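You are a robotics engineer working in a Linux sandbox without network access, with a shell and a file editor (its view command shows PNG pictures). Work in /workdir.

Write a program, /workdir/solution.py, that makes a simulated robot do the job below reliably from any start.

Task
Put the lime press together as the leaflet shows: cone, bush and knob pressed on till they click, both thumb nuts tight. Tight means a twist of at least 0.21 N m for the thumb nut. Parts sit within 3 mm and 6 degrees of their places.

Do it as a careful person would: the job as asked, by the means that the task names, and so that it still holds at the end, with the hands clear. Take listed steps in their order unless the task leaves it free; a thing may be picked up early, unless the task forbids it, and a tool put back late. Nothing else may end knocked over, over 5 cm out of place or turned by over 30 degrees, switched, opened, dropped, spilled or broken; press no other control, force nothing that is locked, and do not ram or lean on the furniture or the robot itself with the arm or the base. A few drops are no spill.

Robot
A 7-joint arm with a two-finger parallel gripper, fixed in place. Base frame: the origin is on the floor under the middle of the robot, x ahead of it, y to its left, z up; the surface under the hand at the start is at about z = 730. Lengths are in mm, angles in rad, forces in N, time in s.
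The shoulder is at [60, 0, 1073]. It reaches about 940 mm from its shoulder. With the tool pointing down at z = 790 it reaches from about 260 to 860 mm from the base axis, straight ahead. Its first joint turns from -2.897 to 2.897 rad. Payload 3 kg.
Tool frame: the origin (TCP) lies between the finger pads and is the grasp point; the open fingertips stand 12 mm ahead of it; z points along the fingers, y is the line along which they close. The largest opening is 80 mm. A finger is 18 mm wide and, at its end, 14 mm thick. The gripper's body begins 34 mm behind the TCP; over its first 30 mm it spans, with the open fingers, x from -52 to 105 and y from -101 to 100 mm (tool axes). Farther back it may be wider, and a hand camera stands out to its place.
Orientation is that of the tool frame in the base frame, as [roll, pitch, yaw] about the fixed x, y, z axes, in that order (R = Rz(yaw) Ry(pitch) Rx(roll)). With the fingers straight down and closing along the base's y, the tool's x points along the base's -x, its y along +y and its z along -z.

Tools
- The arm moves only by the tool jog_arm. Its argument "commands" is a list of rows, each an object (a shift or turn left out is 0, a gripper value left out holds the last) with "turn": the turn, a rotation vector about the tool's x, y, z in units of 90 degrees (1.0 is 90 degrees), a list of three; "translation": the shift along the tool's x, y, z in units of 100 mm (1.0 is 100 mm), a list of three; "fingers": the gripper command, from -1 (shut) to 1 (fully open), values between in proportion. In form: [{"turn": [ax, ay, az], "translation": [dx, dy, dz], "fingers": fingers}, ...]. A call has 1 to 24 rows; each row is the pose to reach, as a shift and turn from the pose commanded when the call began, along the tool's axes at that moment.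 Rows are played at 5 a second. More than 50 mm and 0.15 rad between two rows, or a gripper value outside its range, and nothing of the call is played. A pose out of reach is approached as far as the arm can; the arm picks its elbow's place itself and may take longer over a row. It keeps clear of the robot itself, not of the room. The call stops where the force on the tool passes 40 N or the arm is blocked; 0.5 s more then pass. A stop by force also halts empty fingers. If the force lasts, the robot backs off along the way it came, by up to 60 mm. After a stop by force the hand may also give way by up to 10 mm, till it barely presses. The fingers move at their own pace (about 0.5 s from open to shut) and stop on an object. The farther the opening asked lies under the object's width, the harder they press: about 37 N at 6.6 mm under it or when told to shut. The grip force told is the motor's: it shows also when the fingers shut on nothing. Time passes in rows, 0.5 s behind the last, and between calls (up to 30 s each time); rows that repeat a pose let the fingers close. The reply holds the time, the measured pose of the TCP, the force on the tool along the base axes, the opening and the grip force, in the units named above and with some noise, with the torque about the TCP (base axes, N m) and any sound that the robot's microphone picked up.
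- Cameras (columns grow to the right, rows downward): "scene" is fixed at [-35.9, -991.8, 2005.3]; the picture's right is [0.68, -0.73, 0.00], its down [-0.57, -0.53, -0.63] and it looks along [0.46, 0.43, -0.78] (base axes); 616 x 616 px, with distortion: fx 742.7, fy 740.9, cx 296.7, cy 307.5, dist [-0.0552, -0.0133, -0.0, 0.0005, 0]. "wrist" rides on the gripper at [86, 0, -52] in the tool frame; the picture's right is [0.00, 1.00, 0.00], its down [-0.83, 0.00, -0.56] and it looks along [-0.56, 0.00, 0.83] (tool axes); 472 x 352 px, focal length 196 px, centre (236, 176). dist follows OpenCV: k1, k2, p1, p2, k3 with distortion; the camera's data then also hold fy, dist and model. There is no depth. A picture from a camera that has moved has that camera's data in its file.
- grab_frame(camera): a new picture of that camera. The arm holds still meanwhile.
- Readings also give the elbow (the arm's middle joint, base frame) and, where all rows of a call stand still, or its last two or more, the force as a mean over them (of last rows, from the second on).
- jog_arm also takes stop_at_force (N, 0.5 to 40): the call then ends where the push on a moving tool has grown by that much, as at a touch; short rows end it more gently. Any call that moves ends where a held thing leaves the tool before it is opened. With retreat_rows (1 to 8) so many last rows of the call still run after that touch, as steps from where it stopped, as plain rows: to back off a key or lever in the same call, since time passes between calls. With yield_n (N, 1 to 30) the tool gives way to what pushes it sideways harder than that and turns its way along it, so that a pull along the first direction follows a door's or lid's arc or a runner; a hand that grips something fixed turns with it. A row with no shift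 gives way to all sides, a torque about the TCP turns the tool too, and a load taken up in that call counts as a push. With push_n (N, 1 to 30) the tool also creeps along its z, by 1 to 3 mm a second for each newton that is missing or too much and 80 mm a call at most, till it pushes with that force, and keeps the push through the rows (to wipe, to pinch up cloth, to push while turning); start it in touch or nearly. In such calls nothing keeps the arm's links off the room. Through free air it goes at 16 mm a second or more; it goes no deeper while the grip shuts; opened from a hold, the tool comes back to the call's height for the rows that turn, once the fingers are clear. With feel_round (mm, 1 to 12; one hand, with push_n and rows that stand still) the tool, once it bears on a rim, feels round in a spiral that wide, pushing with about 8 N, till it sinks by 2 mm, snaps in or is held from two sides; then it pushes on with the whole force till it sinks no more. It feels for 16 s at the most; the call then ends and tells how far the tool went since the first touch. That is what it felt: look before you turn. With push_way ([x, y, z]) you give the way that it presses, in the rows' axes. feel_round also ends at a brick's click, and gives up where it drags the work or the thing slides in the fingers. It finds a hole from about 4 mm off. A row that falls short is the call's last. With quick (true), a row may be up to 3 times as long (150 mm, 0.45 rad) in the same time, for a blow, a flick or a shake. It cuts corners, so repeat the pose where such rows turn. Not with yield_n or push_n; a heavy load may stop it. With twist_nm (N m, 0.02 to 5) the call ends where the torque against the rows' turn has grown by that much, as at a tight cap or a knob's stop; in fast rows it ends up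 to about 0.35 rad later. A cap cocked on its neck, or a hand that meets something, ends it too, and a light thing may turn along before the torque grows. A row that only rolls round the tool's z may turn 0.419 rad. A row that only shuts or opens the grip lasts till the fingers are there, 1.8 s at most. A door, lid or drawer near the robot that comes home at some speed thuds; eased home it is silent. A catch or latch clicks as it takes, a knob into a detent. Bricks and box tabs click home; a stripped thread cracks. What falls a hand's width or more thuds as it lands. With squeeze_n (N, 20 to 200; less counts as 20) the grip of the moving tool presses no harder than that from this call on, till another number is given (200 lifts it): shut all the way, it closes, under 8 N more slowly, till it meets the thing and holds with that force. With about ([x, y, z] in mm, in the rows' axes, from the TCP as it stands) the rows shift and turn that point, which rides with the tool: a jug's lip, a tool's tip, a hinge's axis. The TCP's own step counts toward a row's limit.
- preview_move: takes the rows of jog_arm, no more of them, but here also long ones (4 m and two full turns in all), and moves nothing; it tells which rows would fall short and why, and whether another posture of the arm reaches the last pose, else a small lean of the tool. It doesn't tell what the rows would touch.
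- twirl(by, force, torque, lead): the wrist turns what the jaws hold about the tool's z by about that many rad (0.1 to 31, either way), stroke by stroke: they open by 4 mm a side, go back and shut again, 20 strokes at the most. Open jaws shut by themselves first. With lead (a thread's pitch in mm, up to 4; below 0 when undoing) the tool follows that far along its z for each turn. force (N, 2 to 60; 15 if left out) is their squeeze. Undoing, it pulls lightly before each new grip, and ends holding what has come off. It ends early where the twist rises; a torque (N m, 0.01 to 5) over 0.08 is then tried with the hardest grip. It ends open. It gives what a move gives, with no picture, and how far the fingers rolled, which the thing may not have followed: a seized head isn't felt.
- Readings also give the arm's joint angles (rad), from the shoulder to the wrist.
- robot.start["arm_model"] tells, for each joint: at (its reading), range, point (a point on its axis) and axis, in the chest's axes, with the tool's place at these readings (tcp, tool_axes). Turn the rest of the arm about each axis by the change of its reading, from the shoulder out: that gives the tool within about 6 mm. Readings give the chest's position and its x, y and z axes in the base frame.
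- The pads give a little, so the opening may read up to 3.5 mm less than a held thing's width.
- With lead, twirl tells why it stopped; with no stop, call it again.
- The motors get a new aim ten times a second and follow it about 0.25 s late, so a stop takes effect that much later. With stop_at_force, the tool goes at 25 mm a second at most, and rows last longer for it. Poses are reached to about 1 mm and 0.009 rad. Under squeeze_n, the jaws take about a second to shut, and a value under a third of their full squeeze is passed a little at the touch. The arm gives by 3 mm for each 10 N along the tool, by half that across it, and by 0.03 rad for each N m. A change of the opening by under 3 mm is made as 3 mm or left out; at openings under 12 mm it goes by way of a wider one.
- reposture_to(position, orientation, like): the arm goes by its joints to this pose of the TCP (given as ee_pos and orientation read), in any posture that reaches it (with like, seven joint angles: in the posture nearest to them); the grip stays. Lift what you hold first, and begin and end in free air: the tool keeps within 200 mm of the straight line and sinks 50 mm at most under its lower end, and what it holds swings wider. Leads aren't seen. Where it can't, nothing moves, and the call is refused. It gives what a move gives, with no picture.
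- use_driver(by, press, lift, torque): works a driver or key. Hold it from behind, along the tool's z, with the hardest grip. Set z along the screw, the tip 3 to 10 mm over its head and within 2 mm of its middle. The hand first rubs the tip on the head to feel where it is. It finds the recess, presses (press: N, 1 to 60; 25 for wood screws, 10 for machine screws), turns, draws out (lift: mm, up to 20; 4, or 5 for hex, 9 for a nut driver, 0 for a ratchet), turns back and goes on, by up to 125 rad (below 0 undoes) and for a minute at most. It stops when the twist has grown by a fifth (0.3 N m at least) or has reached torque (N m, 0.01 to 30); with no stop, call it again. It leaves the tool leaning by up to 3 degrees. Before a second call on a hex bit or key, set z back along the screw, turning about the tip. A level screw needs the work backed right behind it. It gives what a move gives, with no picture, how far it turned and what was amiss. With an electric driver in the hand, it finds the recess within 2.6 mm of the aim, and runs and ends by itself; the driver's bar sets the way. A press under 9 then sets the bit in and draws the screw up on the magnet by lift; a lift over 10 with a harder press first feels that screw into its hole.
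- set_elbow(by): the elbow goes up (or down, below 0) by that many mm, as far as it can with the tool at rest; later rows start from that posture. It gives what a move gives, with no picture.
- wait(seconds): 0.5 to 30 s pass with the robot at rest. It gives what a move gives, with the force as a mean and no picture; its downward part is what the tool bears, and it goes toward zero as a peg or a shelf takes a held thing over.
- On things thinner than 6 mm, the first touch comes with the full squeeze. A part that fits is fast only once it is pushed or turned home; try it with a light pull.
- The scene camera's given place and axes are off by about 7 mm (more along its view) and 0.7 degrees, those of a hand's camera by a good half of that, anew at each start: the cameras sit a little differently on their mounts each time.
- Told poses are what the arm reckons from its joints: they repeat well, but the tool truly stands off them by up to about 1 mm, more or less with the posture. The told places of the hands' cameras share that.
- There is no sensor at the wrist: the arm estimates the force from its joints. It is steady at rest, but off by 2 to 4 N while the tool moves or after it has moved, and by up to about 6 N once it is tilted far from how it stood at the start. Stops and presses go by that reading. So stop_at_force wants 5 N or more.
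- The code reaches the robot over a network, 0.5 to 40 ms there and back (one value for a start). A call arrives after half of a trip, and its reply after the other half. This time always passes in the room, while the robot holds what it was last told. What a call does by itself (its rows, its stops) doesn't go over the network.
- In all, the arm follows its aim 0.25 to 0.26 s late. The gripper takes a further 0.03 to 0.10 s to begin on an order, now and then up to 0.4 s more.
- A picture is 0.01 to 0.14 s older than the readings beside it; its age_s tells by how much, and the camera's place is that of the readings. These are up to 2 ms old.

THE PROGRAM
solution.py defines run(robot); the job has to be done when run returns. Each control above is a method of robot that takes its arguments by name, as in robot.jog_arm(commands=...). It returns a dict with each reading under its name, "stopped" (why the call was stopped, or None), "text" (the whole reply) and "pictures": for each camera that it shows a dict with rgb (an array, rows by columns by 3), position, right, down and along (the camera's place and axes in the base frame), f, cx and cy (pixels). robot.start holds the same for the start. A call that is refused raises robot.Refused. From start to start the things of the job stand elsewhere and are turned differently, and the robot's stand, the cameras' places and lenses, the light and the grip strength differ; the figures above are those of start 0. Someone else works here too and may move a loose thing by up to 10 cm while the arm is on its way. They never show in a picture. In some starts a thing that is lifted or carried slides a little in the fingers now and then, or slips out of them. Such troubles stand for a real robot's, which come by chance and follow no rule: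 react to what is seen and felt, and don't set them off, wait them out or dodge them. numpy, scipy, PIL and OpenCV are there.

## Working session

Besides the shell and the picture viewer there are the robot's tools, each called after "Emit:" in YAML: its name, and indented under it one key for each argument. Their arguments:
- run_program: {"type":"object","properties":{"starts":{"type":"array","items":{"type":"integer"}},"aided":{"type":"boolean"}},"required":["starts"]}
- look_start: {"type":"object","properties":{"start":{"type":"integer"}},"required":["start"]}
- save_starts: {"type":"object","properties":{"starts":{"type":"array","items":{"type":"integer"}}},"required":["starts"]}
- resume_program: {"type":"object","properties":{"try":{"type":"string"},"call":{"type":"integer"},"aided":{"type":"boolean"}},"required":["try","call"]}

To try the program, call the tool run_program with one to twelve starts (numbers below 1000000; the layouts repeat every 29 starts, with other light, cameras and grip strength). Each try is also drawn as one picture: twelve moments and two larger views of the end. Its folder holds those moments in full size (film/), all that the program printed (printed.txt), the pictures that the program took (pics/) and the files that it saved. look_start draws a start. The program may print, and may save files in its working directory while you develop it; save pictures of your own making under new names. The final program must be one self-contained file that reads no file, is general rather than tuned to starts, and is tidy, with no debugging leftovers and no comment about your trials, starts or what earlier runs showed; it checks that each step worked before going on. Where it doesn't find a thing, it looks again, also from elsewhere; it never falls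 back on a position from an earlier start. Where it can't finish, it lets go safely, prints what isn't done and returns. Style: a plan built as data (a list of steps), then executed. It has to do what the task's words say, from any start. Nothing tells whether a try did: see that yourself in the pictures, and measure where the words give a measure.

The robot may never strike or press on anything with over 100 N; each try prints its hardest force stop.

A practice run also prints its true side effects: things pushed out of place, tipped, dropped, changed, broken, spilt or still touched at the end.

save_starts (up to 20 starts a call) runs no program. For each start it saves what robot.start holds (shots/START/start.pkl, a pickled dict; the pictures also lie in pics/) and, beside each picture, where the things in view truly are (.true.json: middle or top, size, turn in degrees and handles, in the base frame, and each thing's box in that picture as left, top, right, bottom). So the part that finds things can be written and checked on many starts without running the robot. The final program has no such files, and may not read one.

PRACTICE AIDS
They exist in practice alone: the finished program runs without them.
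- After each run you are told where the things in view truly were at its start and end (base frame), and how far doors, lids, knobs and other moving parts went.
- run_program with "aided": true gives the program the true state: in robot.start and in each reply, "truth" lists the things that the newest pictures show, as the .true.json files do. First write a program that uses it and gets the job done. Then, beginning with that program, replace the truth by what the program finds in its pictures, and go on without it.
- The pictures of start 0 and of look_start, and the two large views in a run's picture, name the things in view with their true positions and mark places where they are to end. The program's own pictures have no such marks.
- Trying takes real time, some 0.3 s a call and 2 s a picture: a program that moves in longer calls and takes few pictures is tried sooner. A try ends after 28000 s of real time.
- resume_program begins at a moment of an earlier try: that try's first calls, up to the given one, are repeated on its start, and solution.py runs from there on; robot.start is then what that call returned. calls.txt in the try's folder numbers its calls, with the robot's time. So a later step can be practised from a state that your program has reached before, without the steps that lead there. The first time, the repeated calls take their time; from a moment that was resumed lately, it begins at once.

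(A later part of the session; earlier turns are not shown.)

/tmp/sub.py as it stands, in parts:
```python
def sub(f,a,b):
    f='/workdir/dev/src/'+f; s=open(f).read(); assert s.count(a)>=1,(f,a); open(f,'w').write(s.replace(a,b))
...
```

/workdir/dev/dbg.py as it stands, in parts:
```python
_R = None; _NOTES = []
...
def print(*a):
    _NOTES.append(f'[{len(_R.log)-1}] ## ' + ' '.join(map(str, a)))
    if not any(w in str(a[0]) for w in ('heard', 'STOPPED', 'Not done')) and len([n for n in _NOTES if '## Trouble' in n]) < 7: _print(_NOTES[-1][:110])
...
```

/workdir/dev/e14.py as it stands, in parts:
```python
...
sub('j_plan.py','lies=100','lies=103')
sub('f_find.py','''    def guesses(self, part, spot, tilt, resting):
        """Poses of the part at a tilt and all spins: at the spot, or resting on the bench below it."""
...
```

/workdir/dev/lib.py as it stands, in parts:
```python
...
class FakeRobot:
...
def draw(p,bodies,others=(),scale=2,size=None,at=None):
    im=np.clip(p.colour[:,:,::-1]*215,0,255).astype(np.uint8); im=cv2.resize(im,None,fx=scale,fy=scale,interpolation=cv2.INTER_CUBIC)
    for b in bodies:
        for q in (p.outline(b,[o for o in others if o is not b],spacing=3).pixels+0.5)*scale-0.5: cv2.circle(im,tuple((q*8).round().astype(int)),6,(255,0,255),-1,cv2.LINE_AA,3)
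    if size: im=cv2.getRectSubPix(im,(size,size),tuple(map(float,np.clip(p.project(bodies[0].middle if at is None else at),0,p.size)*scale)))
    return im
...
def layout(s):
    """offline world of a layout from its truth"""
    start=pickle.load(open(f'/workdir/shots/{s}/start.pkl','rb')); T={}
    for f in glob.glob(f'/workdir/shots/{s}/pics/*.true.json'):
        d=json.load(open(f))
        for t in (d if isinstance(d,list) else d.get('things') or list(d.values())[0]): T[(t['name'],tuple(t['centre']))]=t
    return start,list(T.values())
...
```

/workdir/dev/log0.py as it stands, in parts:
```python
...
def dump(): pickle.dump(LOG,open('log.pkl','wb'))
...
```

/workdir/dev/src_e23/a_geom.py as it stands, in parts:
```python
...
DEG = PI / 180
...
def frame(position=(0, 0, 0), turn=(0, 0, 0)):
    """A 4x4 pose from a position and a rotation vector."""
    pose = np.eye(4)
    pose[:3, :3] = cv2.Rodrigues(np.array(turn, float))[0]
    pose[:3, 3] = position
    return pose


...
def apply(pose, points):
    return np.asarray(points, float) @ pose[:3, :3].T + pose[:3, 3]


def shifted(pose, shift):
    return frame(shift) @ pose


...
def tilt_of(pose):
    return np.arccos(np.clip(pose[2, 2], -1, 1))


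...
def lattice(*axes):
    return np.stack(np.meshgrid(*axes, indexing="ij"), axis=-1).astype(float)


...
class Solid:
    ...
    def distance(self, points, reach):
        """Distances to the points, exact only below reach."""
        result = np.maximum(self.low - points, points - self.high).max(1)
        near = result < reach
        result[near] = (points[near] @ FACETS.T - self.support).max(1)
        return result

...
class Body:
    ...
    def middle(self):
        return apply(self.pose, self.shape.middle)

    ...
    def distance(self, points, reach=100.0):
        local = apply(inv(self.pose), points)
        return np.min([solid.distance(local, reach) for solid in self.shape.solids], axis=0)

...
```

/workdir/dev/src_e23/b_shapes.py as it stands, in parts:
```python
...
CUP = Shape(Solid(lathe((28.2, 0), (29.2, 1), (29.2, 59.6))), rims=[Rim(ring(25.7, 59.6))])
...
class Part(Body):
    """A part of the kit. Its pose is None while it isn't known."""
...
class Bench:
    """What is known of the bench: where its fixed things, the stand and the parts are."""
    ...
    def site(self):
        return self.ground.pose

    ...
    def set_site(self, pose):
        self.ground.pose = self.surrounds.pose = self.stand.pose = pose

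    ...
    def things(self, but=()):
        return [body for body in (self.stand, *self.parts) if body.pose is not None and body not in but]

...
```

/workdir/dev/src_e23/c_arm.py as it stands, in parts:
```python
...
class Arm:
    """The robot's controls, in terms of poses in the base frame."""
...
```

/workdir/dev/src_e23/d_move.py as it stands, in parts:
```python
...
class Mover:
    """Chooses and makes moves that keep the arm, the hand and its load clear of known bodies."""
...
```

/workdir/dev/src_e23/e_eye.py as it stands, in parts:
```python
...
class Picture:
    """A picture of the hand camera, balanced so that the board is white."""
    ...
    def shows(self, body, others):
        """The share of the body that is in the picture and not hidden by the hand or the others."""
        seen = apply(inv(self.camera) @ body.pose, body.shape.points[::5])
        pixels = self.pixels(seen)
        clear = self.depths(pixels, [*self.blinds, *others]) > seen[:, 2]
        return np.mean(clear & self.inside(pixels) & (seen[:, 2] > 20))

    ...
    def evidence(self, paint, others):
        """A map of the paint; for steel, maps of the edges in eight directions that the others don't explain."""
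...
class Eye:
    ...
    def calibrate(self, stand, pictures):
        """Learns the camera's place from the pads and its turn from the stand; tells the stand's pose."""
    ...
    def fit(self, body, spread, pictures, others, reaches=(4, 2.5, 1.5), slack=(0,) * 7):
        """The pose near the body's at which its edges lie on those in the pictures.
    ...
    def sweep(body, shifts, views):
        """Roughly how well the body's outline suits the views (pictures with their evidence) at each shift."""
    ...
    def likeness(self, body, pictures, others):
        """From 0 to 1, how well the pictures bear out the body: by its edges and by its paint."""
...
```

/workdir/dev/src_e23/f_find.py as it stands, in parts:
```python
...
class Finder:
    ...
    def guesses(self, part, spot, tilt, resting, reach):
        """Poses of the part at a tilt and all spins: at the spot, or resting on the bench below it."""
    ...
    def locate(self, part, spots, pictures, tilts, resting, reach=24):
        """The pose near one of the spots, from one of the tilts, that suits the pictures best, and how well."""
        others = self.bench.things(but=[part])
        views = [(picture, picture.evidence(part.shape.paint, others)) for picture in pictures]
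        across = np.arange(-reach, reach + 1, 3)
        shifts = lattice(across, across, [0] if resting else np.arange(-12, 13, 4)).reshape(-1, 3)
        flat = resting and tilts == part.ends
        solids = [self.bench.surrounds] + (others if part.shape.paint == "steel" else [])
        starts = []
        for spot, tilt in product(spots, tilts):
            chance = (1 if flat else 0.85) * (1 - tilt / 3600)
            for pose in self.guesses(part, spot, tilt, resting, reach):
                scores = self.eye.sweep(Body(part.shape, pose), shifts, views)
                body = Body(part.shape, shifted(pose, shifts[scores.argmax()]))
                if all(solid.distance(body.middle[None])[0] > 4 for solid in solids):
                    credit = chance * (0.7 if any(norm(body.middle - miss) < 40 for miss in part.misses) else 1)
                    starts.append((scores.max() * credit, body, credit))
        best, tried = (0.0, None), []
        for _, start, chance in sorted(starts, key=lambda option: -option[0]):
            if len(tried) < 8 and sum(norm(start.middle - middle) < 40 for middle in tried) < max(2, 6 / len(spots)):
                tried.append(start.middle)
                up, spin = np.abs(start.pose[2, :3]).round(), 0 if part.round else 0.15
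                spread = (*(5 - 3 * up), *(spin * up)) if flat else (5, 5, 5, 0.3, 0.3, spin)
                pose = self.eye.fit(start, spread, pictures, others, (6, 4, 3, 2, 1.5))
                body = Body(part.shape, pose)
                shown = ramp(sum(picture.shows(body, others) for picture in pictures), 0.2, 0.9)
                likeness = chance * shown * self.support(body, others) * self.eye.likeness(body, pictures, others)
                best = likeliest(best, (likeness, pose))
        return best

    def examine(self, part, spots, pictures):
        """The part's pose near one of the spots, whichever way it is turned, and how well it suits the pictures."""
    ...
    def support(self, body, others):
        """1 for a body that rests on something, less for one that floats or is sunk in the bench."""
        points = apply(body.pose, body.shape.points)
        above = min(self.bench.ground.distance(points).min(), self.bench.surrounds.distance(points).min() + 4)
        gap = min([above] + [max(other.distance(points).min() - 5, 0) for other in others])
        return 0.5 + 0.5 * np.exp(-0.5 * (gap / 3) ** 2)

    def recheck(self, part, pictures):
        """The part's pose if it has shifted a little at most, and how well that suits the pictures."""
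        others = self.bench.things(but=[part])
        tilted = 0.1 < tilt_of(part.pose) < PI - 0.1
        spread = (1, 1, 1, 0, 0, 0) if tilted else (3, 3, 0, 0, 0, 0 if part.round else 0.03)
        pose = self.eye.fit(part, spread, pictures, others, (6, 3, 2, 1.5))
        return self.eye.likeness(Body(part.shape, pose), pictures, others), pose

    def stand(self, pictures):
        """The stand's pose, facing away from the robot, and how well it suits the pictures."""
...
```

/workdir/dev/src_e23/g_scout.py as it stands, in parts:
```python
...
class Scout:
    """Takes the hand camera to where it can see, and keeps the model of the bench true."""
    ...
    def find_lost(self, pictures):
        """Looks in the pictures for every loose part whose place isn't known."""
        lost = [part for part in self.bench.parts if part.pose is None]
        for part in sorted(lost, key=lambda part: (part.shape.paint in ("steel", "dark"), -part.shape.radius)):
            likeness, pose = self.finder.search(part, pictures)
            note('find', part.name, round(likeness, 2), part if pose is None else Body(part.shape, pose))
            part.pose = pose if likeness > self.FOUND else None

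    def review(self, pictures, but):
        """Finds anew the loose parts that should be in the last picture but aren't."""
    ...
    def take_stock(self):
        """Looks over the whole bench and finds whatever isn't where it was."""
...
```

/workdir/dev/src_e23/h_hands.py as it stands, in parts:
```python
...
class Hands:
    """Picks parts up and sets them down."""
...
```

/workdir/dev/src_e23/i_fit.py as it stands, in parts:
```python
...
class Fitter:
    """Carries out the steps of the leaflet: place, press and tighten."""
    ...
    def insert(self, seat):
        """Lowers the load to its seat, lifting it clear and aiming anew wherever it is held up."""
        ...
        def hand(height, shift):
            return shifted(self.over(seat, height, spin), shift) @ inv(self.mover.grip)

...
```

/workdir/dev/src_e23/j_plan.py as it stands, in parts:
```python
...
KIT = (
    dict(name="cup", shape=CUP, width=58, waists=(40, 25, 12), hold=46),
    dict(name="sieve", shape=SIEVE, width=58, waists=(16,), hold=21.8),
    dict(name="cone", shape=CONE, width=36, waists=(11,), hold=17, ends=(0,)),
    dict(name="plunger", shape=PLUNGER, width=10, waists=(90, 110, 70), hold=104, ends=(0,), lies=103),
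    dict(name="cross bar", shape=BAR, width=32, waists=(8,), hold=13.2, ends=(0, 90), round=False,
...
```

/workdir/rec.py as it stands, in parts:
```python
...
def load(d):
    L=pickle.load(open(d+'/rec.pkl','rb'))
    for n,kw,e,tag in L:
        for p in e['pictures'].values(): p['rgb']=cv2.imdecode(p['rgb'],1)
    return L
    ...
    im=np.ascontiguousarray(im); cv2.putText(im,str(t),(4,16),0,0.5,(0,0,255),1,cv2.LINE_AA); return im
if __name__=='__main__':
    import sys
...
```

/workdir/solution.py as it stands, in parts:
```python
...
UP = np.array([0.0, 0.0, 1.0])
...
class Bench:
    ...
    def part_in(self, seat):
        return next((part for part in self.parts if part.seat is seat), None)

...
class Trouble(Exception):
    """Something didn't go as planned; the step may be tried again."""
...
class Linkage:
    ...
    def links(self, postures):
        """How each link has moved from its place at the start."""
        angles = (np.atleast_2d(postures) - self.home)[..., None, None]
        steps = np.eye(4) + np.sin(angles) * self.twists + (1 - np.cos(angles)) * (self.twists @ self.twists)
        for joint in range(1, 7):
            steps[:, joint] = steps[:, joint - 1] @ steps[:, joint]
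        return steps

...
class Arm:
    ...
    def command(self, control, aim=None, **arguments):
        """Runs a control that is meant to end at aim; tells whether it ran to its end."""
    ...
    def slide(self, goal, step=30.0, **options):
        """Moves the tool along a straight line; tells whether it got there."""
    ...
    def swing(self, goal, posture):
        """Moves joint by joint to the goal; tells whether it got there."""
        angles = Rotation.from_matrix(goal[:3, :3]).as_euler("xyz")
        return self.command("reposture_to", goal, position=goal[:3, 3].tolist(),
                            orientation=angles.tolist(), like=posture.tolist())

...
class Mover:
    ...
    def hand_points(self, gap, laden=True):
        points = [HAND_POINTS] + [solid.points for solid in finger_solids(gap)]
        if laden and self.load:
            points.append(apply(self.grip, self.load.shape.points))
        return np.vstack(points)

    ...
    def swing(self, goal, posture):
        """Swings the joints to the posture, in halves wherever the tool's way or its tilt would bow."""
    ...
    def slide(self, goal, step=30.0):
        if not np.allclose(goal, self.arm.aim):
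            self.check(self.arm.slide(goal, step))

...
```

View /workdir/runs/086_start3003/film.png

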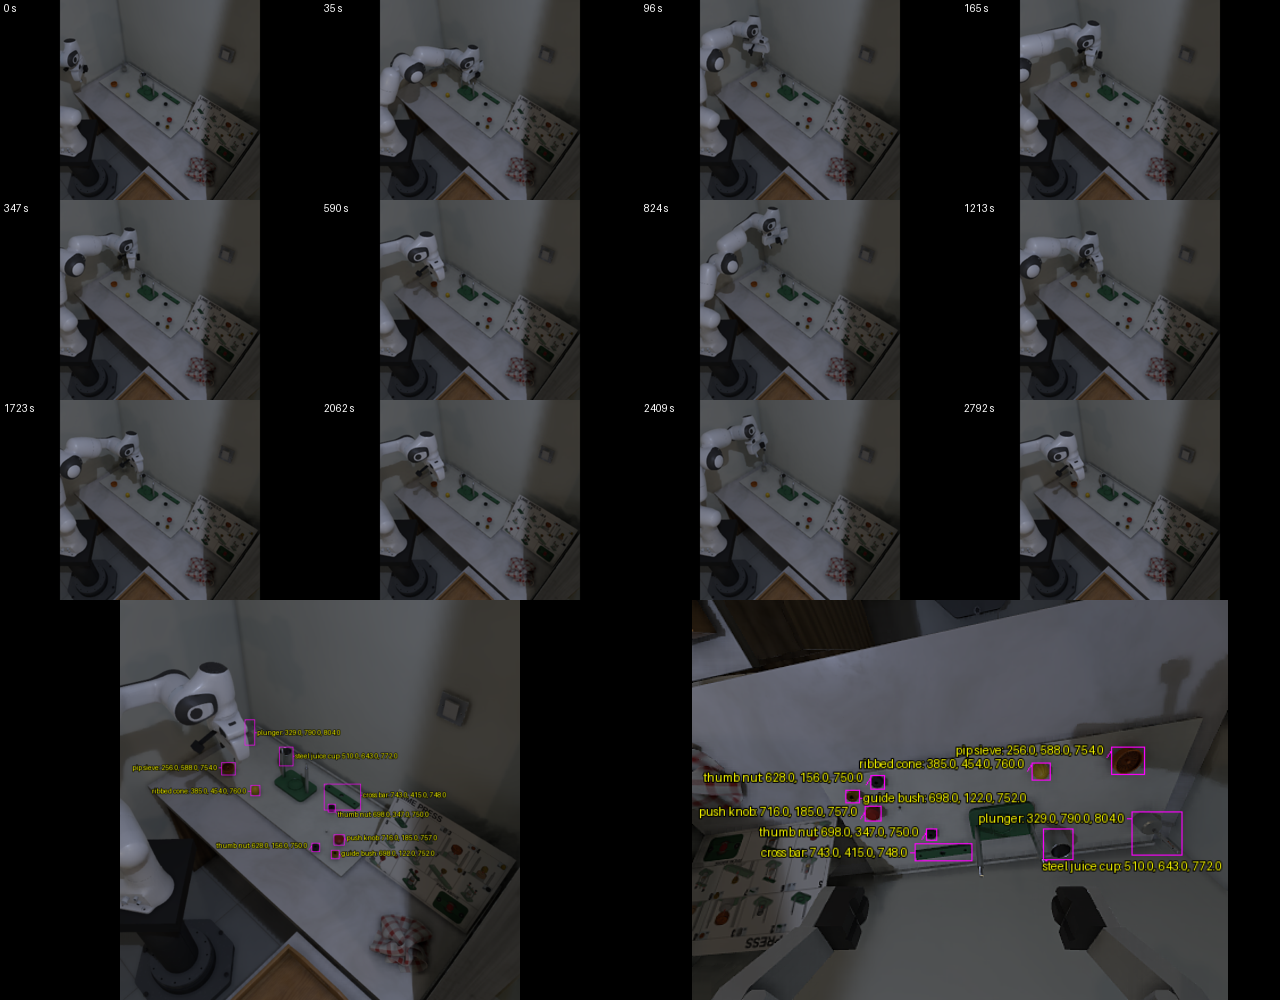

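```bash
cd /workdir && ls runs/086_start3003/pics/*_wrist.png | wc -l; grep -c grab_frame runs/086_start3003/calls.txt; cat runs/086_start3003/pics/010_wrist.json; cat runs/086_start3003/pics/000_wrist.json; cat mont.py; ls runs/086_start3003/pics/*_wrist.png | sed 's/.*\///' | head -50 | tr '\n' ' '
```

```text
253
252
{"position": [385.1, 310.9, 1160.4], "right": [-0.7149, 0.6992, -0.0034], "down": [0.6455, 0.6618, 0.3811], "along": [0.2688, 0.2702, -0.9245], "f": 196.3, "cx": 236.0, "cy": 176.0, "age_s": 0.033}{"position": [18.8, 361.4, 1108.3], "right": [-0.0004, 1.0, 0.0001], "down": [0.827, 0.0003, 0.5622], "along": [0.5622, 0.0003, -0.827], "f": 196.3, "cx": 236.0, "cy": 176.0, "age_s": 0.035}import sys, cv2, numpy as np, glob
def br(im):
    im=im.astype(np.float32); g=np.percentile(im,99.0)
    return np.clip((im/g)**0.8*255,0,255).astype(np.uint8)
out=sys.argv[1]; s=float(sys.argv[2]); cols=int(sys.argv[3]); fs=sys.argv[4:]
ims=[]
for f in fs:
    im=cv2.resize(br(cv2.imread(f)),None,fx=s,fy=s,interpolation=cv2.INTER_CUBIC if s>=1 else cv2.INTER_AREA)
    cv2.putText(im,f.split('/')[-1][:-4],(5,15),0,0.5,(0,255,255),1); ims.append(im)
H=max(i.shape[0] for i in ims); W=max(i.shape[1] for i in ims)
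ims=[cv2.copyMakeBorder(i,0,H-i.shape[0],0,W-i.shape[1],0) for i in ims]
while len(ims)%cols: ims.append(ims[0]*0)
cv2.imwrite(out,np.vstack([np.hstack(ims[i:i+cols]) for i in range(0,len(ims),cols)]))
000_wrist.png 003_wrist.png 008_wrist.png 010_wrist.png 013_wrist.png 016_wrist.png 019_wrist.png 021_wrist.png 024_wrist.png 026_wrist.png 029_wrist.png 031_wrist.png 034_wrist.png 037_wrist.png 039_wrist.png 043_wrist.png 049_wrist.png 057_wrist.png 059_wrist.png 062_wrist.png 066_wrist.png 071_wrist.png 073_wrist.png 075_wrist.png 078_wrist.png 086_wrist.png 088_wrist.png 092_wrist.png 097_wrist.png 099_wrist.png 101_wrist.png 104_wrist.png 106_wrist.png 108_wrist.png 116_wrist.png 118_wrist.png 120_wrist.png 126_wrist.png 128_wrist.png 131_wrist.png 134_wrist.png 136_wrist.png 138_wrist.png 145_wrist.png 147_wrist.png 149_wrist.png 152_wrist.png 158_wrist.png 160_wrist.png 162_wrist.png 
```

Emit:
save_starts:
  starts: [3003]

```text
shots/3003: start.pkl, pics/000_scene.true.json, pics/000_wrist.true.json
```

```bash
cd /workdir && cat > /tmp/t90.py <<'E'
exec(open('/workdir/dev/lib.py').read())
def note(*a): print('   ', *[(f'{x.middle.round(1)} t{tilt_of(x.pose)/DEG:.0f}' if x.pose is not None else None) if isinstance(x,Body) else x for x in a])
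def plain(d,s):
    st=pickle.load(open(f'/workdir/shots/{s}/start.pkl','rb'))
    fs=sorted(glob.glob(d+'/pics/*_wrist.png'))[1:]
    idx=[int(l.split()[0]) for l in open(d+'/calls.txt') if 'grab_frame' in l]
    arm=Arm(FakeRobot(st)); bench=Bench([Part(pose=None,**e) for e in KIT]); mover=Mover(arm,bench); scout=Scout(mover); f=Fitter(Hands(scout))
    def pic(i,gap=80):
        fn=fs[idx.index(i)]; sh=json.load(open(fn[:-4]+'.json')); sh['rgb']=cv2.imread(fn)[:,:,::-1]
        p=Picture(sh,scout.eye,gap); p.i=i; return p
    P=[pic(i) for i in idx[:12]]
    l,pose=scout.finder.stand(P[:1]); bench.set_site(pose); bench.set_site(scout.eye.calibrate(bench.stand,P))
    return f,pic,idx,P
if __name__=='__main__':
    f,pic,idx,P=plain('runs/086_start3003',3003); print(idx[:45]); print(f.bench.site[:3,3], P[0].grain)
    f.scout.find_lost(P[:8])
    cup=f.bench.parts[0]; cup.pose=None
    true=Body(CUP,frame((510,643,742)))
    oth=f.bench.things(but=[cup])
    ims=[]
    for i in idx[16:40]:
        p=pic(i); pose=f.eye.fit(true,(3,3,0,0,0,0),[p],oth)
        print(i,p.hand[:3,3].round(),'shows',round(p.shows(true,oth),2),'like',round(f.eye.likeness(true,[p],oth),2),round(f.eye.likeness(Body(CUP,pose),[p],oth),2),pose[:3,3])
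        ims.append(draw(p,[true],oth,scale=3,size=260))
    cv2.imwrite('/workdir/v/a.png',np.vstack([np.hstack(ims[k:k+6]) for k in range(0,18,6)]))
    print('support',f.scout.finder.support(true,oth), f.bench.surrounds.distance(true.middle[None]), apply(inv(f.bench.site),true.middle))
E
python3 /tmp/t90.py
```

```text
[3, 7, 9, 11, 14, 16, 18, 20, 22, 24, 26, 28, 30, 32, 35, 40, 46, 48, 50, 53, 57, 59, 61, 63, 70, 72, 75, 79, 81, 83, 85, 87, 89, 96, 98, 100, 105, 107, 110, 112, 114, 116, 122, 124, 126]
[553.03 482.34 742.35] 0.0038657099939882755
    find cross bar 0.89 [743.  415.4 748.9] t0
    find sieve 0.6 [254.7 589.4 752. ] t0
    find cone 0.83 [384.8 454.  760.4] t0
    find knob 0.78 [716.7 184.7 757.5] t0
    find bush 0.84 [698.4 122.4 752.6] t0
    find plunger 0.64 [328.3 789.9 804.9] t0
    find cup 0.78 [513.9 659.2 772. ] t0
    find thumb nut 0.74 [628.2 155.6 750.7] t0
    find thumb nut 0.73 [698.2 347.4 750.7] t0
46 [ 617.  263. 1092.] shows 0.67 like 0.77 0.79 [509.88 643.82 742.  ]
48 [ 475.  405. 1093.] shows 1.0 like 0.76 0.78 [509.79 642.59 742.  ]
50 [ 333.  545. 1093.] shows 1.0 like 0.64 0.65 [510.43 642.74 742.  ]
53 [517. 420. 909.] shows 0.67 like 0.48 0.6 [510.71 640.97 742.  ]
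57 [629. 482. 979.] shows 1.0 like 0.7 0.71 [510.28 642.96 742.  ]
59 [ 636.  433. 1053.] shows 1.0 like 0.59 0.58 [509.6  643.66 742.  ]
61 [ 470.  434. 1053.] shows 1.0 like 0.69 0.74 [509.77 642.31 742.  ]
63 [ 506.  565. 1053.] shows 1.0 like 0.79 0.84 [510.   642.48 742.  ]
70 [ 554.  157. 1092.] shows 0.79 like 0.58 0.61 [509.5  642.13 742.  ]
72 [ 391.  318. 1092.] shows 1.0 like 0.79 0.82 [510.81 643.09 742.  ]
75 [ 227.  481. 1093.] shows 1.0 like 0.68 0.67 [511.   643.62 742.  ]
79 [ 618.  178. 1092.] shows 0.65 like 0.51 0.46 [510.59 641.22 742.  ]
81 [ 434.  362. 1092.] shows 1.0 like 0.77 0.77 [510.18 643.21 742.  ]
83 [ 248.  545. 1092.] shows 1.0 like 0.64 0.64 [510.47 643.43 742.  ]
85 [ 469.  435. 1053.] shows 1.0 like 0.76 0.77 [509.47 642.73 742.  ]
87 [ 636.  434. 1053.] shows 1.0 like 0.58 0.59 [509.87 643.62 742.  ]
89 [ 506.  565. 1053.] shows 1.0 like 0.81 0.83 [509.88 642.51 742.  ]
96 [ 617.  263. 1092.] shows 0.65 like 0.76 0.76 [509.95 643.78 742.  ]
98 [ 477.  403. 1093.] shows 1.0 like 0.76 0.78 [509.89 642.63 742.  ]
100 [ 335.  544. 1093.] shows 1.0 like 0.69 0.71 [510.62 643.11 742.  ]
105 [ 554.  156. 1092.] shows 0.79 like 0.54 0.55 [509.42 643.17 742.  ]
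107 [ 391.  320. 1093.] shows 1.0 like 0.81 0.83 [510.86 643.7  742.  ]
110 [ 227.  481. 1092.] shows 1.0 like 0.72 0.72 [511.05 643.7  742.  ]
112 [ 458.  482. 1053.] shows 1.0 like 0.71 0.74 [509.8  642.54 742.  ]
support 0.9966230926413051 [65.36] [ 83.64 143.77  29.45]
```

```bash
cd /workdir && cat > /tmp/t91.py <<'E'
exec(open('/tmp/t90.py').read().split("if __name__")[0])
f,pic,idx,P=plain('runs/086_start3003',3003); sc=f.scout; b=f.bench
sc.find_lost(P[:8]); cup=b.parts[0]
# inspect
pics=[pic(30),pic(32)]; l,pose=sc.finder.examine(cup,[cup.middle],pics); cup.pose=pose; print('inspect',l,cup.middle)
sc.review(pics,but=cup); print([p.name for p in b.parts if p.pose is None])
cup.pose=None
pics=[pic(i) for i in (46,48,50)]
for part in b.things(but=b.press): print(part.name, round(sc.finder.recheck(part,pics)[0],2))
sc.survey=lambda:pics
t=time.time(); sc.take_stock(); print(time.time()-t)
for p in b.parts: note(p.name,p)
E
python3 /tmp/t91.py
```

```text
    find cross bar 0.89 [743.  415.4 748.9] t0
    find sieve 0.6 [254.7 589.4 752. ] t0
    find cone 0.83 [384.8 454.  760.4] t0
    find knob 0.78 [716.7 184.7 757.5] t0
    find bush 0.84 [698.4 122.4 752.6] t0
    find plunger 0.64 [328.3 789.9 804.9] t0
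    find cup 0.78 [513.9 659.2 772. ] t0
    find thumb nut 0.74 [628.2 155.6 750.7] t0
    find thumb nut 0.73 [698.2 347.4 750.7] t0
inspect 0.8263650657866287 [514.13 660.08 770.81]
[]
sieve 0.69
cone 0.85
plunger 0.64
cross bar 0.83
bush 0.75
thumb nut 0.62
thumb nut 0.81
knob 0.82
    stock 0.75 0.76 [-0.18  0.17]
    find cup 0.24 [285.8 850.2 761.1] t100
26.16719937324524
    cup None
    sieve [254.7 589.4 752. ] t0
    cone [384.8 454.  760.4] t0
    plunger [328.3 789.9 804.9] t0
    cross bar [743.  415.4 748.9] t0
    bush [698.4 122.4 752.6] t0
    thumb nut [628.2 155.6 750.7] t0
    thumb nut [698.2 347.4 750.7] t0
    knob [716.7 184.7 757.5] t0
```

View /workdir/v/a.png

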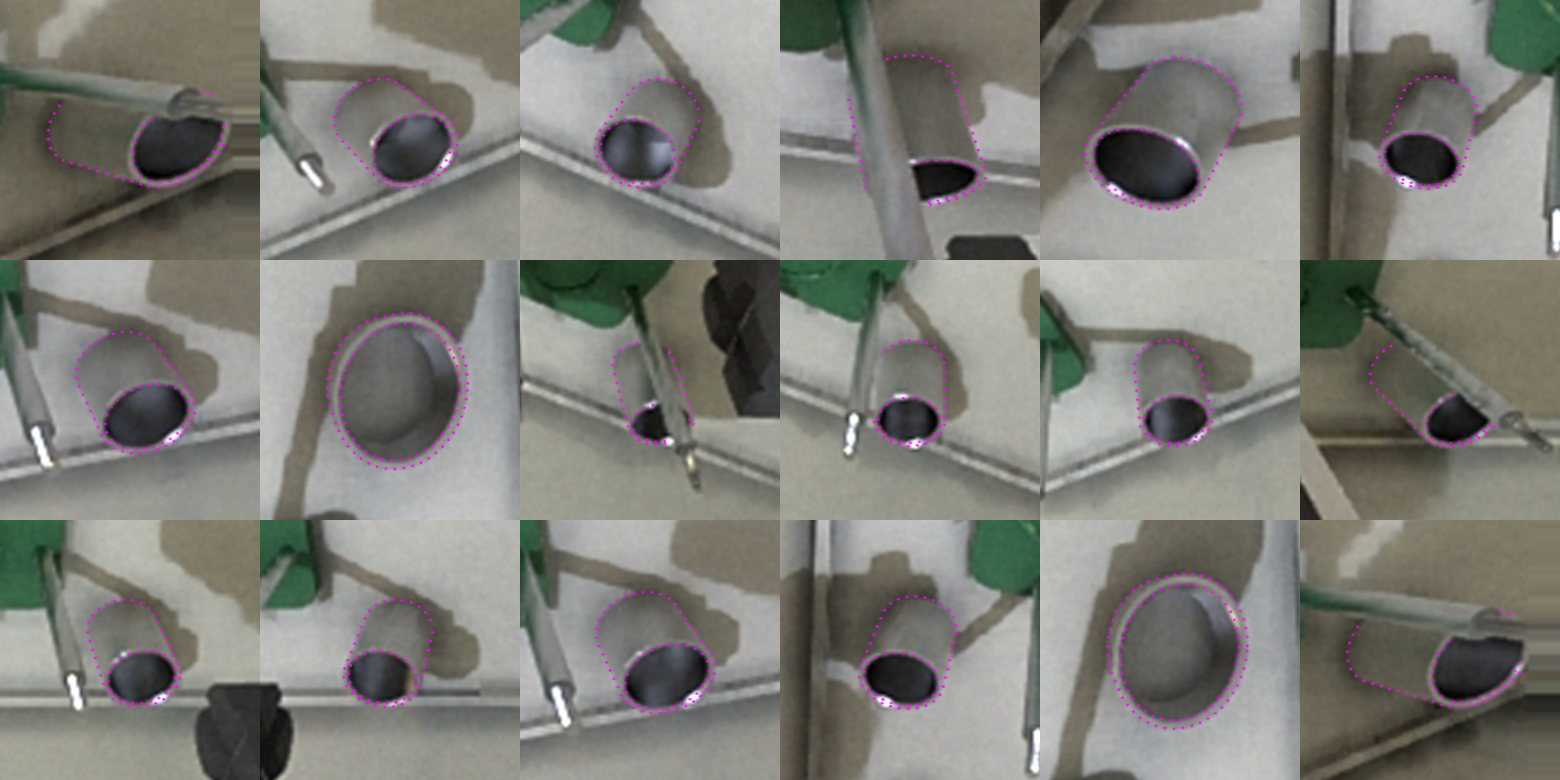

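```bash
cd /workdir && cat > /tmp/t92.py <<'E'
exec(open('/tmp/t90.py').read().split("if __name__")[0])
f,pic,idx,P=plain('runs/086_start3003',3003); sc=f.scout; b=f.bench; F=sc.finder
sc.find_lost(P[:8]); cup=b.parts[0]; cup.pose=None
pickle.dump((f.eye.mount,f.eye.bleed,b.site,[p.pose for p in b.parts]),open('/tmp/s3003.pkl','wb'))
true=Body(CUP,frame((510,643,742)))
others=b.things(but=[cup])
for ids in ((46,48,50),(70,72,75),(79,81,83),(59,61,63)):
    pics=[pic(i) for i in ids]
    views=[(p,p.evidence('steel',others)) for p in pics]
    tiles = apply(b.site, lattice(*(np.arange(*span, 90) + 45 for span in F.AREA), [0])).reshape(-1, 3)
    across=np.arange(-45,46,3); shifts=lattice(across,across,[0]).reshape(-1,3)
    R=[]
    for spot in tiles:
        for tilt in cup.ends:
            for pose in F.guesses(cup,spot,tilt,True,45):
                s=f.eye.sweep(Body(CUP,pose),shifts,views); body=Body(CUP,shifted(pose,shifts[s.argmax()]))
                R.append((round(s.max(),3),tilt,body.middle.round(),round(norm(body.middle-true.middle)),spot.round()))
    R.sort(key=lambda r:-r[0]); print(ids,'true score',f.eye.sweep(true,np.zeros((1,3)),views))
    for r in R[:5]: print('  ',r)
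    print('  near', [(k,r) for k,r in enumerate(R) if r[3]<40][:3])
print(apply(inv(b.site),true.middle)); print(sorted(norm((tiles-true.middle)[:,:2],axis=1))[:4], (tiles-true.middle)[np.argsort(norm((tiles-true.middle)[:,:2],axis=1))[:4]])
E
python3 /tmp/t92.py | grep -v find
```

```text
(46, 48, 50) true score [0.31]
   (np.float64(0.146), 180, array([354., 361., 772.]), 322, array([384., 319., 742.]))
   (np.float64(0.146), 180, array([357., 358., 760.]), 324, array([384., 319., 742.]))
   (np.float64(0.144), 180, array([480., 501., 772.]), 145, array([447., 510., 742.]))
   (np.float64(0.143), 180, array([875.,  88., 760.]), 665, array([830., 130., 742.]))
   (np.float64(0.141), 180, array([222., 795., 772.]), 326, array([255., 828., 742.]))
  near []
(70, 72, 75) true score [0.31]
   (np.float64(0.166), 180, array([866., 109., 760.]), 642, array([830., 130., 742.]))
   (np.float64(0.135), 0, array([866., 109., 760.]), 642, array([830., 130., 742.]))
   (np.float64(0.135), 180, array([842., 124., 772.]), 616, array([830., 130., 742.]))
   (np.float64(0.134), 180, array([477., 504., 772.]), 143, array([447., 510., 742.]))
   (np.float64(0.13), 180, array([699., 351., 772.]), 348, array([702., 384., 742.]))
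  near []
(79, 81, 83) true score [0.31]
   (np.float64(0.184), 180, array([857., 106., 772.]), 640, array([830., 130., 742.]))
   (np.float64(0.17), 180, array([866., 106., 760.]), 645, array([830., 130., 742.]))
   (np.float64(0.164), 0, array([854., 106., 772.]), 638, array([830., 130., 742.]))
   (np.float64(0.146), 180, array([501., 689., 772.]), 47, array([510., 701., 742.]))
   (np.float64(0.132), 0, array([866., 106., 760.]), 645, array([830., 130., 742.]))
  near []
(59, 61, 63) true score [0.35]
   (np.float64(0.158), 180, array([842., 106., 760.]), 632, array([830., 130., 742.]))
   (np.float64(0.143), 0, array([253., 540., 772.]), 277, array([256., 573., 742.]))
   (np.float64(0.138), 180, array([182., 800., 772.]), 363, array([191., 764., 742.]))
   (np.float64(0.137), 180, array([908., 239., 760.]), 568, array([893., 194., 742.]))
   (np.float64(0.135), 0, array([841., 345., 772.]), 445, array([829., 384., 742.]))
  near [(118, (np.float64(0.076), 180, array([491., 665., 772.]), 28, array([446., 638., 742.])))]
[ 83.64 143.77  29.45]
[np.float64(58.40184414136818), np.float64(63.76795586935042), np.float64(63.941635413389456), np.float64(68.87749658619703)] [[ -0.1   58.4  -29.45]
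 [-63.54  -5.44 -29.45]
 [ 63.74  -5.03 -29.45]
 [  0.31 -68.88 -29.45]]
```

```bash
cd /workdir && python3 - <<'E'
import sys; sys.path.insert(0,'dev')
from sub import *
sub('f_find.py', """        across = np.arange(-reach, reach + 1, 3)
        shifts = lattice(across, across, [0] if resting else np.arange(-12, 13, 4)).reshape(-1, 3)
""", """        across, heights = np.arange(-reach, reach + 1, 3), [0] if resting else np.arange(-12, 13, 4)
        shifts = lattice(across, across, heights).reshape(-1, 3) @ self.bench.site[:3, :3].T
""")
E
cat > /tmp/t93.py <<'E'
exec(open('/tmp/t90.py').read().split("if __name__")[0])
f,pic,idx,P=plain('runs/086_start3003',3003); sc=f.scout; b=f.bench; F=sc.finder
sc.find_lost(P[:8]); cup=b.parts[0]
for ids in ((46,48,50),(70,72,75),(79,81,83),(59,61,63)):
    cup.pose=None; t=time.time(); sc.find_lost([pic(i) for i in ids]); print(round(time.time()-t,1))
E
python3 /tmp/t93.py; cat dev/x6.py; cat dev/b7.sh dev/x7.py | head -80; nproc
```

```text
    find cross bar 0.89 [743.  415.4 748.9] t0
    find sieve 0.6 [254.7 589.4 752. ] t0
    find cone 0.83 [384.8 454.  760.4] t0
    find knob 0.78 [716.7 184.7 757.5] t0
    find bush 0.84 [698.4 122.4 752.6] t0
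    find plunger 0.64 [328.3 789.9 804.9] t0
    find cup 0.78 [513.9 659.2 772. ] t0
    find thumb nut 0.74 [628.2 155.6 750.7] t0
    find thumb nut 0.73 [698.2 347.4 750.7] t0
    find cup 0.73 [509.8 642.4 772.5] t0
1.7
    find cup 0.67 [510.7 643.5 771.4] t0
1.9
    find cup 0.63 [510.7 643.8 770.7] t0
1.6
    find cup 0.72 [509.9 642.5 771.9] t0
1.4
_line_up = Fitter.line_up; _dropped = set(); _rng = []
def _drop_line_up(self, seat):
    r = _line_up(self, seat)
    if not _rng: _rng.append(np.random.default_rng(int(abs(self.arm.robot.start['pictures']['scene']['position'][0]) * 100)))
    rng = _rng[0]
    if seat not in _dropped and seat.part in PARTS:
        _dropped.add(seat); part = self.mover.load
        off = rng.choice([0, rng.uniform(3, 15), rng.uniform(15, 60), rng.uniform(15, 60)]); a = rng.uniform(0, 2 * PI)
        up = 0 if off == 0 else rng.uniform(10, 40)
        self.mover.slide(shifted(self.arm.aim, up * UP))
        self.mover.slide(shifted(self.arm.aim, (off * np.cos(a), off * np.sin(a), 0)))
        self.arm.set_gap(min(80, part.width + 20)); self.mover.load = None; part.pose = None
        self.arm.robot.grab_frame(camera='wrist')
        note('===== DROP', part.name, round(off), round(up))
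        raise Trouble(f"the {part.name} was let fall")
    return r
Fitter.line_up = _drop_line_up
PARTS = [e['name'] for e in KIT]
_print0 = _print
def _print(*a):
    if 'let fall' not in str(a[0]): _print0(*a)
#!/bin/sh
cd /workdir; python3 -c "import base64;print('_IDX =',base64.b64encode(open('dev/idx.pkl','rb').read()))" > /tmp/idx.py; ./build.sh /tmp/idx.py dev/x7.py
import base64 as _b64
def _run(robot):
    idx = _pk.loads(_b64.b64decode(_IDX)); q = np.array(robot.start['joint angles'])
    s = idx[min(idx, key=lambda k: norm(k - q))]
    robot.start['pictures'] = robot.grab_frame(camera='wrist')['pictures']
    bench = Bench([Part(pose=None, **entry) for entry in KIT]); mover = Mover(Arm(robot), bench)
    scout = Scout(mover); fitter = Fitter(Hands(scout)); seats = [x for _, x in PLAN]; arm = mover.arm
    bench.set_site(s['site']); bench.stand.pose = s['stand']; mover.perch = Approach(**s['perch']); scout.surveys = 1
    scout.eye.mount, scout.eye.told_mount, scout.eye.bleed = s['eye']
    for p, (pose, k, fast) in zip(bench.parts, s['parts']): p.pose, p.seat, p.fast = pose, None if k is None else seats[k], fast
    rng = np.random.default_rng(); dropped = {}; line_up = fitter.line_up; res = []
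    def drop(seat):
        r = line_up(seat); part = mover.load
        if seat not in dropped and seat.part in PARTS:
            off = rng.choice([0, 0, rng.uniform(3, 15), rng.uniform(15, 60)]); a = rng.uniform(0, 2 * PI)
            up = rng.uniform(0, 10) if off == 0 else rng.uniform(10, 40)
            mover.slide(shifted(arm.aim, up * UP)); mover.slide(shifted(arm.aim, (off * np.cos(a), off * np.sin(a), 0)))
            arm.set_gap(min(80, part.width + 20)); mover.load = None; part.pose = None
            dropped[seat] = round(off), len(robot.log); note('===== DROP', part.name, round(off), round(up))
            raise Trouble("let fall")
        return r
    fitter.line_up = drop
    for action, seat in PLAN[s['step']:]:
        if action == 'tighten' and not TIGHTEN or action != 'place' and not bench.part_in(seat): continue
        for k in range(4):
            if not fitter.is_done(action, seat) and not attempt(fitter.perform, action, seat): any(attempt(fitter.recover, seat) for _ in range(3))
        if seat in dropped and action == 'place': res.append(f'{seat.part} off {dropped[seat][0]} @{dropped[seat][1]}: {"ok" if fitter.is_done(action, seat) else "FAIL"} {len(robot.log) - dropped[seat][1]}')
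        if not fitter.is_done(action, seat) and seat.part in ('cup', 'sieve', 'cone', 'plunger', 'cross bar'): break
    _print0(res)
_print0 = _print
def _print(*a): pass
TIGHTEN = False
PARTS = ['cross bar', 'bush', 'thumb nut', 'knob']
2
```

```bash
cd /workdir && cat dev/x10.py; cat build.sh; for f in runs/0{44,64,75,76,84,85}_*/notes.txt; do grep -B1 "## Trouble: the .* slipped" $f | tr '\n' '|' | sed -E 's/\[([0-9]+)\] ## +\[[0-9]+\] STOPPED ([a-z_]+):[^|]*p=(\[[^]]*\])\|\[[0-9]+\] ## Trouble: the ([a-z ]+) slipped[^|]*\|(--\|)?/\2 \3 \4; /g' | cut -c1-300; echo; done | grep . | head -50; ls -ld --time-style=full-iso runs/06[567]_* | awk '{print $7,$9}'
```

```text
_line_up = Fitter.line_up; _travel = Mover.travel; _dropped = {}; _rng = []; _flag = []
def _drop_line_up(self, seat):
    if not _rng: _rng.append(np.random.default_rng(int(abs(self.arm.robot.start['pictures']['scene']['position'][0]) * 100)))
    _flag[:] = [seat] if seat not in _dropped and seat.part in PARTS else []
    try: return _line_up(self, seat)
    finally: _flag[:] = []
def _drop_travel(self, approach):
    route = _flag and self.route(self.arm.posture, approach.posture, self.hand_points(self.arm.gap))
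    if not route: return _travel(self, approach)
    rng = _rng[0]; seat = _flag.pop(); part = self.load; rise, sink, posture = route
    self.slide(shifted(self.arm.aim, rise)); q0 = self.arm.posture
    qs = np.linspace(q0, posture, 201); ps = self.linkage.links(qs)[:, 6] @ self.linkage.tool
    back = rng.uniform(-40, 130); way = norm(ps[:, :3, 3] - ps[-1, :3, 3], axis=1)
    if back > 0:
        k = int(np.argmin(np.abs(way - back - 30))); k2 = int(np.argmin(np.abs(way - max(back - 30, 0))))
        self.swing(ps[k], qs[k]); shift = self.arm.aim[:3, :3].T @ (ps[k2] - ps[k])[:3, 3] / 100
    else:
        self.swing(shifted(approach.hover, sink), posture); shift = self.arm.aim[:3, :3].T @ (-sink * rng.uniform(0, .4) + (*rng.uniform(-4, 4, 2), 0)) / 100
    g = float(min(80, part.width + 12) / 40 - 1)
    self.arm.command('jog_arm', commands=[dict(translation=(shift * .5).tolist(), fingers=g), dict(translation=shift.tolist(), fingers=g)])
    self.load = None; part.pose = None; self.arm.robot.wait(seconds=2); self.arm.robot.grab_frame(camera='wrist')
    _dropped[seat] = len(_R.log); note('===== DROP', part.name, round(back), round(self.arm.aim[2, 3]))
    raise Trouble(f"the {part.name} was let fall")
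Fitter.line_up = _drop_line_up; Mover.travel = _drop_travel
def _no_tighten(self, seat): self.bench.part_in(seat).fast = True
Fitter.tighten = _no_tighten
TRIES = 5
PARTS = [e['name'] for e in KIT]
_print0 = _print
def _print(*a):
    if 'let fall' not in str(a[0]): _print0(*a)
#!/bin/sh
# ./build.sh [extra files]: development build;  ./build.sh final: tidy build
cd /workdir
if [ "$1" = final ]; then cat dev/src/*.py | grep -v '^ *note(' > solution.py
else cat dev/src/*.py dev/rec.py dev/dbg.py "$@" > solution.py; fi
python3 -c "import ast;ast.parse(open('solution.py').read())" && wc -l solution.py
[389] ##   [389] heard thud in jog_arm|[389] ## Trouble: the thumb nut slipped out of the fingers|--|reposture_to [615.7, -380.6, 844.1] thumb nut; 
[313] ##   [313] heard thud in reposture_to|[313] ## Trouble: the thumb nut slipped out of the fingers|
[44] ##   [44] heard thud in jog_arm|[44] ## Trouble: the cup slipped out of the fingers|--|[126] ##   [126] heard thud in reposture_to|[126] ## Trouble: the cup slipped out of the fingers|
[70] ##   [70] heard thud in jog_arm|[70] ## Trouble: the cup slipped out of the fingers|--|[99] ##   [99] heard thud in reposture_to|[99] ## Trouble: the sieve slipped out of the fingers|--|[343] ##   [343] heard thud in reposture_to|[343] ## Trouble: the bush slipped out of the fingers|--|[373] ga
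jog_arm [583.3, 351.3, 935.9] plunger; [291] ##   [291] heard thud in jog_arm|[291] ## Trouble: the thumb nut slipped out of the fingers|
[161] gap 31.8|[162] ## Trouble: the cross bar slipped out of the fingers|
[72] ##   [72] heard thud in reposture_to|[72] ## Trouble: the cup slipped out of the fingers|
[43] ##   [43] heard thud in reposture_to|[43] ## Trouble: the cup slipped out of the fingers|
jog_arm [530.2, -171.4, 884.5] bush; 
[175] ##   [175] heard thud in reposture_to|[175] ## Trouble: the cross bar slipped out of the fingers|
[467] ##   [467] heard thud in reposture_to|[467] ## Trouble: the knob slipped out of the fingers|
[215] ##   [215] heard thud in reposture_to|[215] ## Trouble: the cross bar slipped out of the fingers|
reposture_to [596.4, 320.8, 879.0] thumb nut; [403] ##   [403] heard thud in reposture_to|[403] ## Trouble: the thumb nut slipped out of the fingers|
[313] ##   [313] heard thud in reposture_to|[313] ## Trouble: the thumb nut slipped out of the fingers|
reposture_to [679.8, -62.1, 1039.2] knob; 
[196] ##   [196] heard thud in reposture_to|[196] ## Trouble: the bush slipped out of the fingers|
[225] gap 31.9|[226] ## Trouble: the cross bar slipped out of the fingers|
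jog_arm [534.7, 384.9, 863.1] sieve; jog_arm [625.2, 483.7, 859.3] sieve; [220] gap 29.1|[221] ## Trouble: the thumb nut slipped out of the fingers|
[196] ##   [196] heard thud in reposture_to|[196] ## Trouble: the cross bar slipped out of the fingers|--|[249] gap 27.2|[250] ## Trouble: the bush slipped out of the fingers|--|[392] ##   [392] heard thud in reposture_to|[392] ## Trouble: the thumb nut slipped out of the fingers|
jog_arm [522.1, 39.5, 872.7] thumb nut; 
[45] ##   [45] heard thud in jog_arm|[45] ## Trouble: the cup slipped out of the fingers|--|[207] stage [646.43 273.54 757.9 ] cost 1.5 tilt 0|[213] ## Trouble: the cross bar slipped out of the fingers|
[165] ##   [165] heard thud in jog_arm|[165] ## Trouble: the cross bar slipped out of the fingers|--|reposture_to [693.6, 38.4, 949.5] cross bar; [252] gap 26.7|[253] ## Trouble: the bush slipped out of the fingers|
13:06:43.469488379 runs/065_start1047
13:41:01.105563584 runs/066_start0
13:30:37.313540785 runs/066_start1
13:36:29.825553669 runs/066_start15
13:40:13.505561845 runs/066_start2
13:34:02.817548296 runs/066_start20
13:32:43.521545398 runs/066_start25
13:27:00.793532872 runs/066_start27
13:29:14.697537766 runs/066_start5
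13:31:14.161542132 runs/066_start7
13:46:27.553575516 runs/066_start9
14:11:17.345629967 runs/067_start25
```

```bash
cd /workdir && cat > dev/x11.py <<'E'
_line_up = Fitter.line_up; _travel = Mover.travel; _dropped = {}; _rng = []; _flag = []
def _drop_line_up(self, seat):
    if not _rng: _rng.append(np.random.default_rng(7 + int(abs(self.arm.robot.start['pictures']['scene']['position'][0]) * 100)))
    _flag[:] = [seat] if seat not in _dropped and seat.part in PARTS else []
    try: return _line_up(self, seat)
    finally: _flag[:] = []
def _drop_travel(self, approach):
    route = _flag and self.route(self.arm.posture, approach.posture, self.hand_points(self.arm.gap))
    if not route: return _travel(self, approach)
    rng = _rng[0]; seat = _flag.pop(); part = self.load; rise, sink, posture = route
    frac = rng.uniform(-0.35, 0.7)
    if frac > 0:
        self.slide(shifted(self.arm.aim, rise)); q0 = self.arm.posture
        qs = np.linspace(q0, posture, 201); ps = self.linkage.links(qs)[:, 6] @ self.linkage.tool
        k = int(200 * frac); way = norm(ps[k:, :3, 3] - ps[k, :3, 3], axis=1); k2 = k + int(np.argmin(np.abs(way - 50)))
        self.swing(ps[k], qs[k]); shift = self.arm.aim[:3, :3].T @ (ps[k2] - ps[k])[:3, 3] / 100
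    else:
        self.slide(shifted(self.arm.aim, rise * rng.uniform(0, .7))); shift = self.arm.aim[:3, :3].T @ (30 * UP + (*rng.uniform(-6, 6, 2), 0)) / 100
    g = float(min(80, part.width + 12) / 40 - 1)
    self.arm.command('jog_arm', commands=[dict(translation=(shift * .5).tolist(), fingers=g), dict(translation=shift.tolist(), fingers=g)])
    self.load = None; part.pose = None; self.arm.robot.wait(seconds=2); self.arm.robot.grab_frame(camera='wrist')
    _dropped[seat] = len(_R.log); note('===== DROP', part.name, round(frac, 2), round(self.arm.aim[2, 3]))
    raise Trouble(f"the {part.name} was let fall")
Fitter.line_up = _drop_line_up; Mover.travel = _drop_travel
def _no_tighten(self, seat): self.bench.part_in(seat).fast = True
Fitter.tighten = _no_tighten
TRIES = 4
PARTS = [e['name'] for e in KIT]
_print0 = _print
def _print(*a):
    if 'let fall' not in str(a[0]): _print0(*a)
E
./build.sh dev/x11.py
```

```text
1976 solution.py
```

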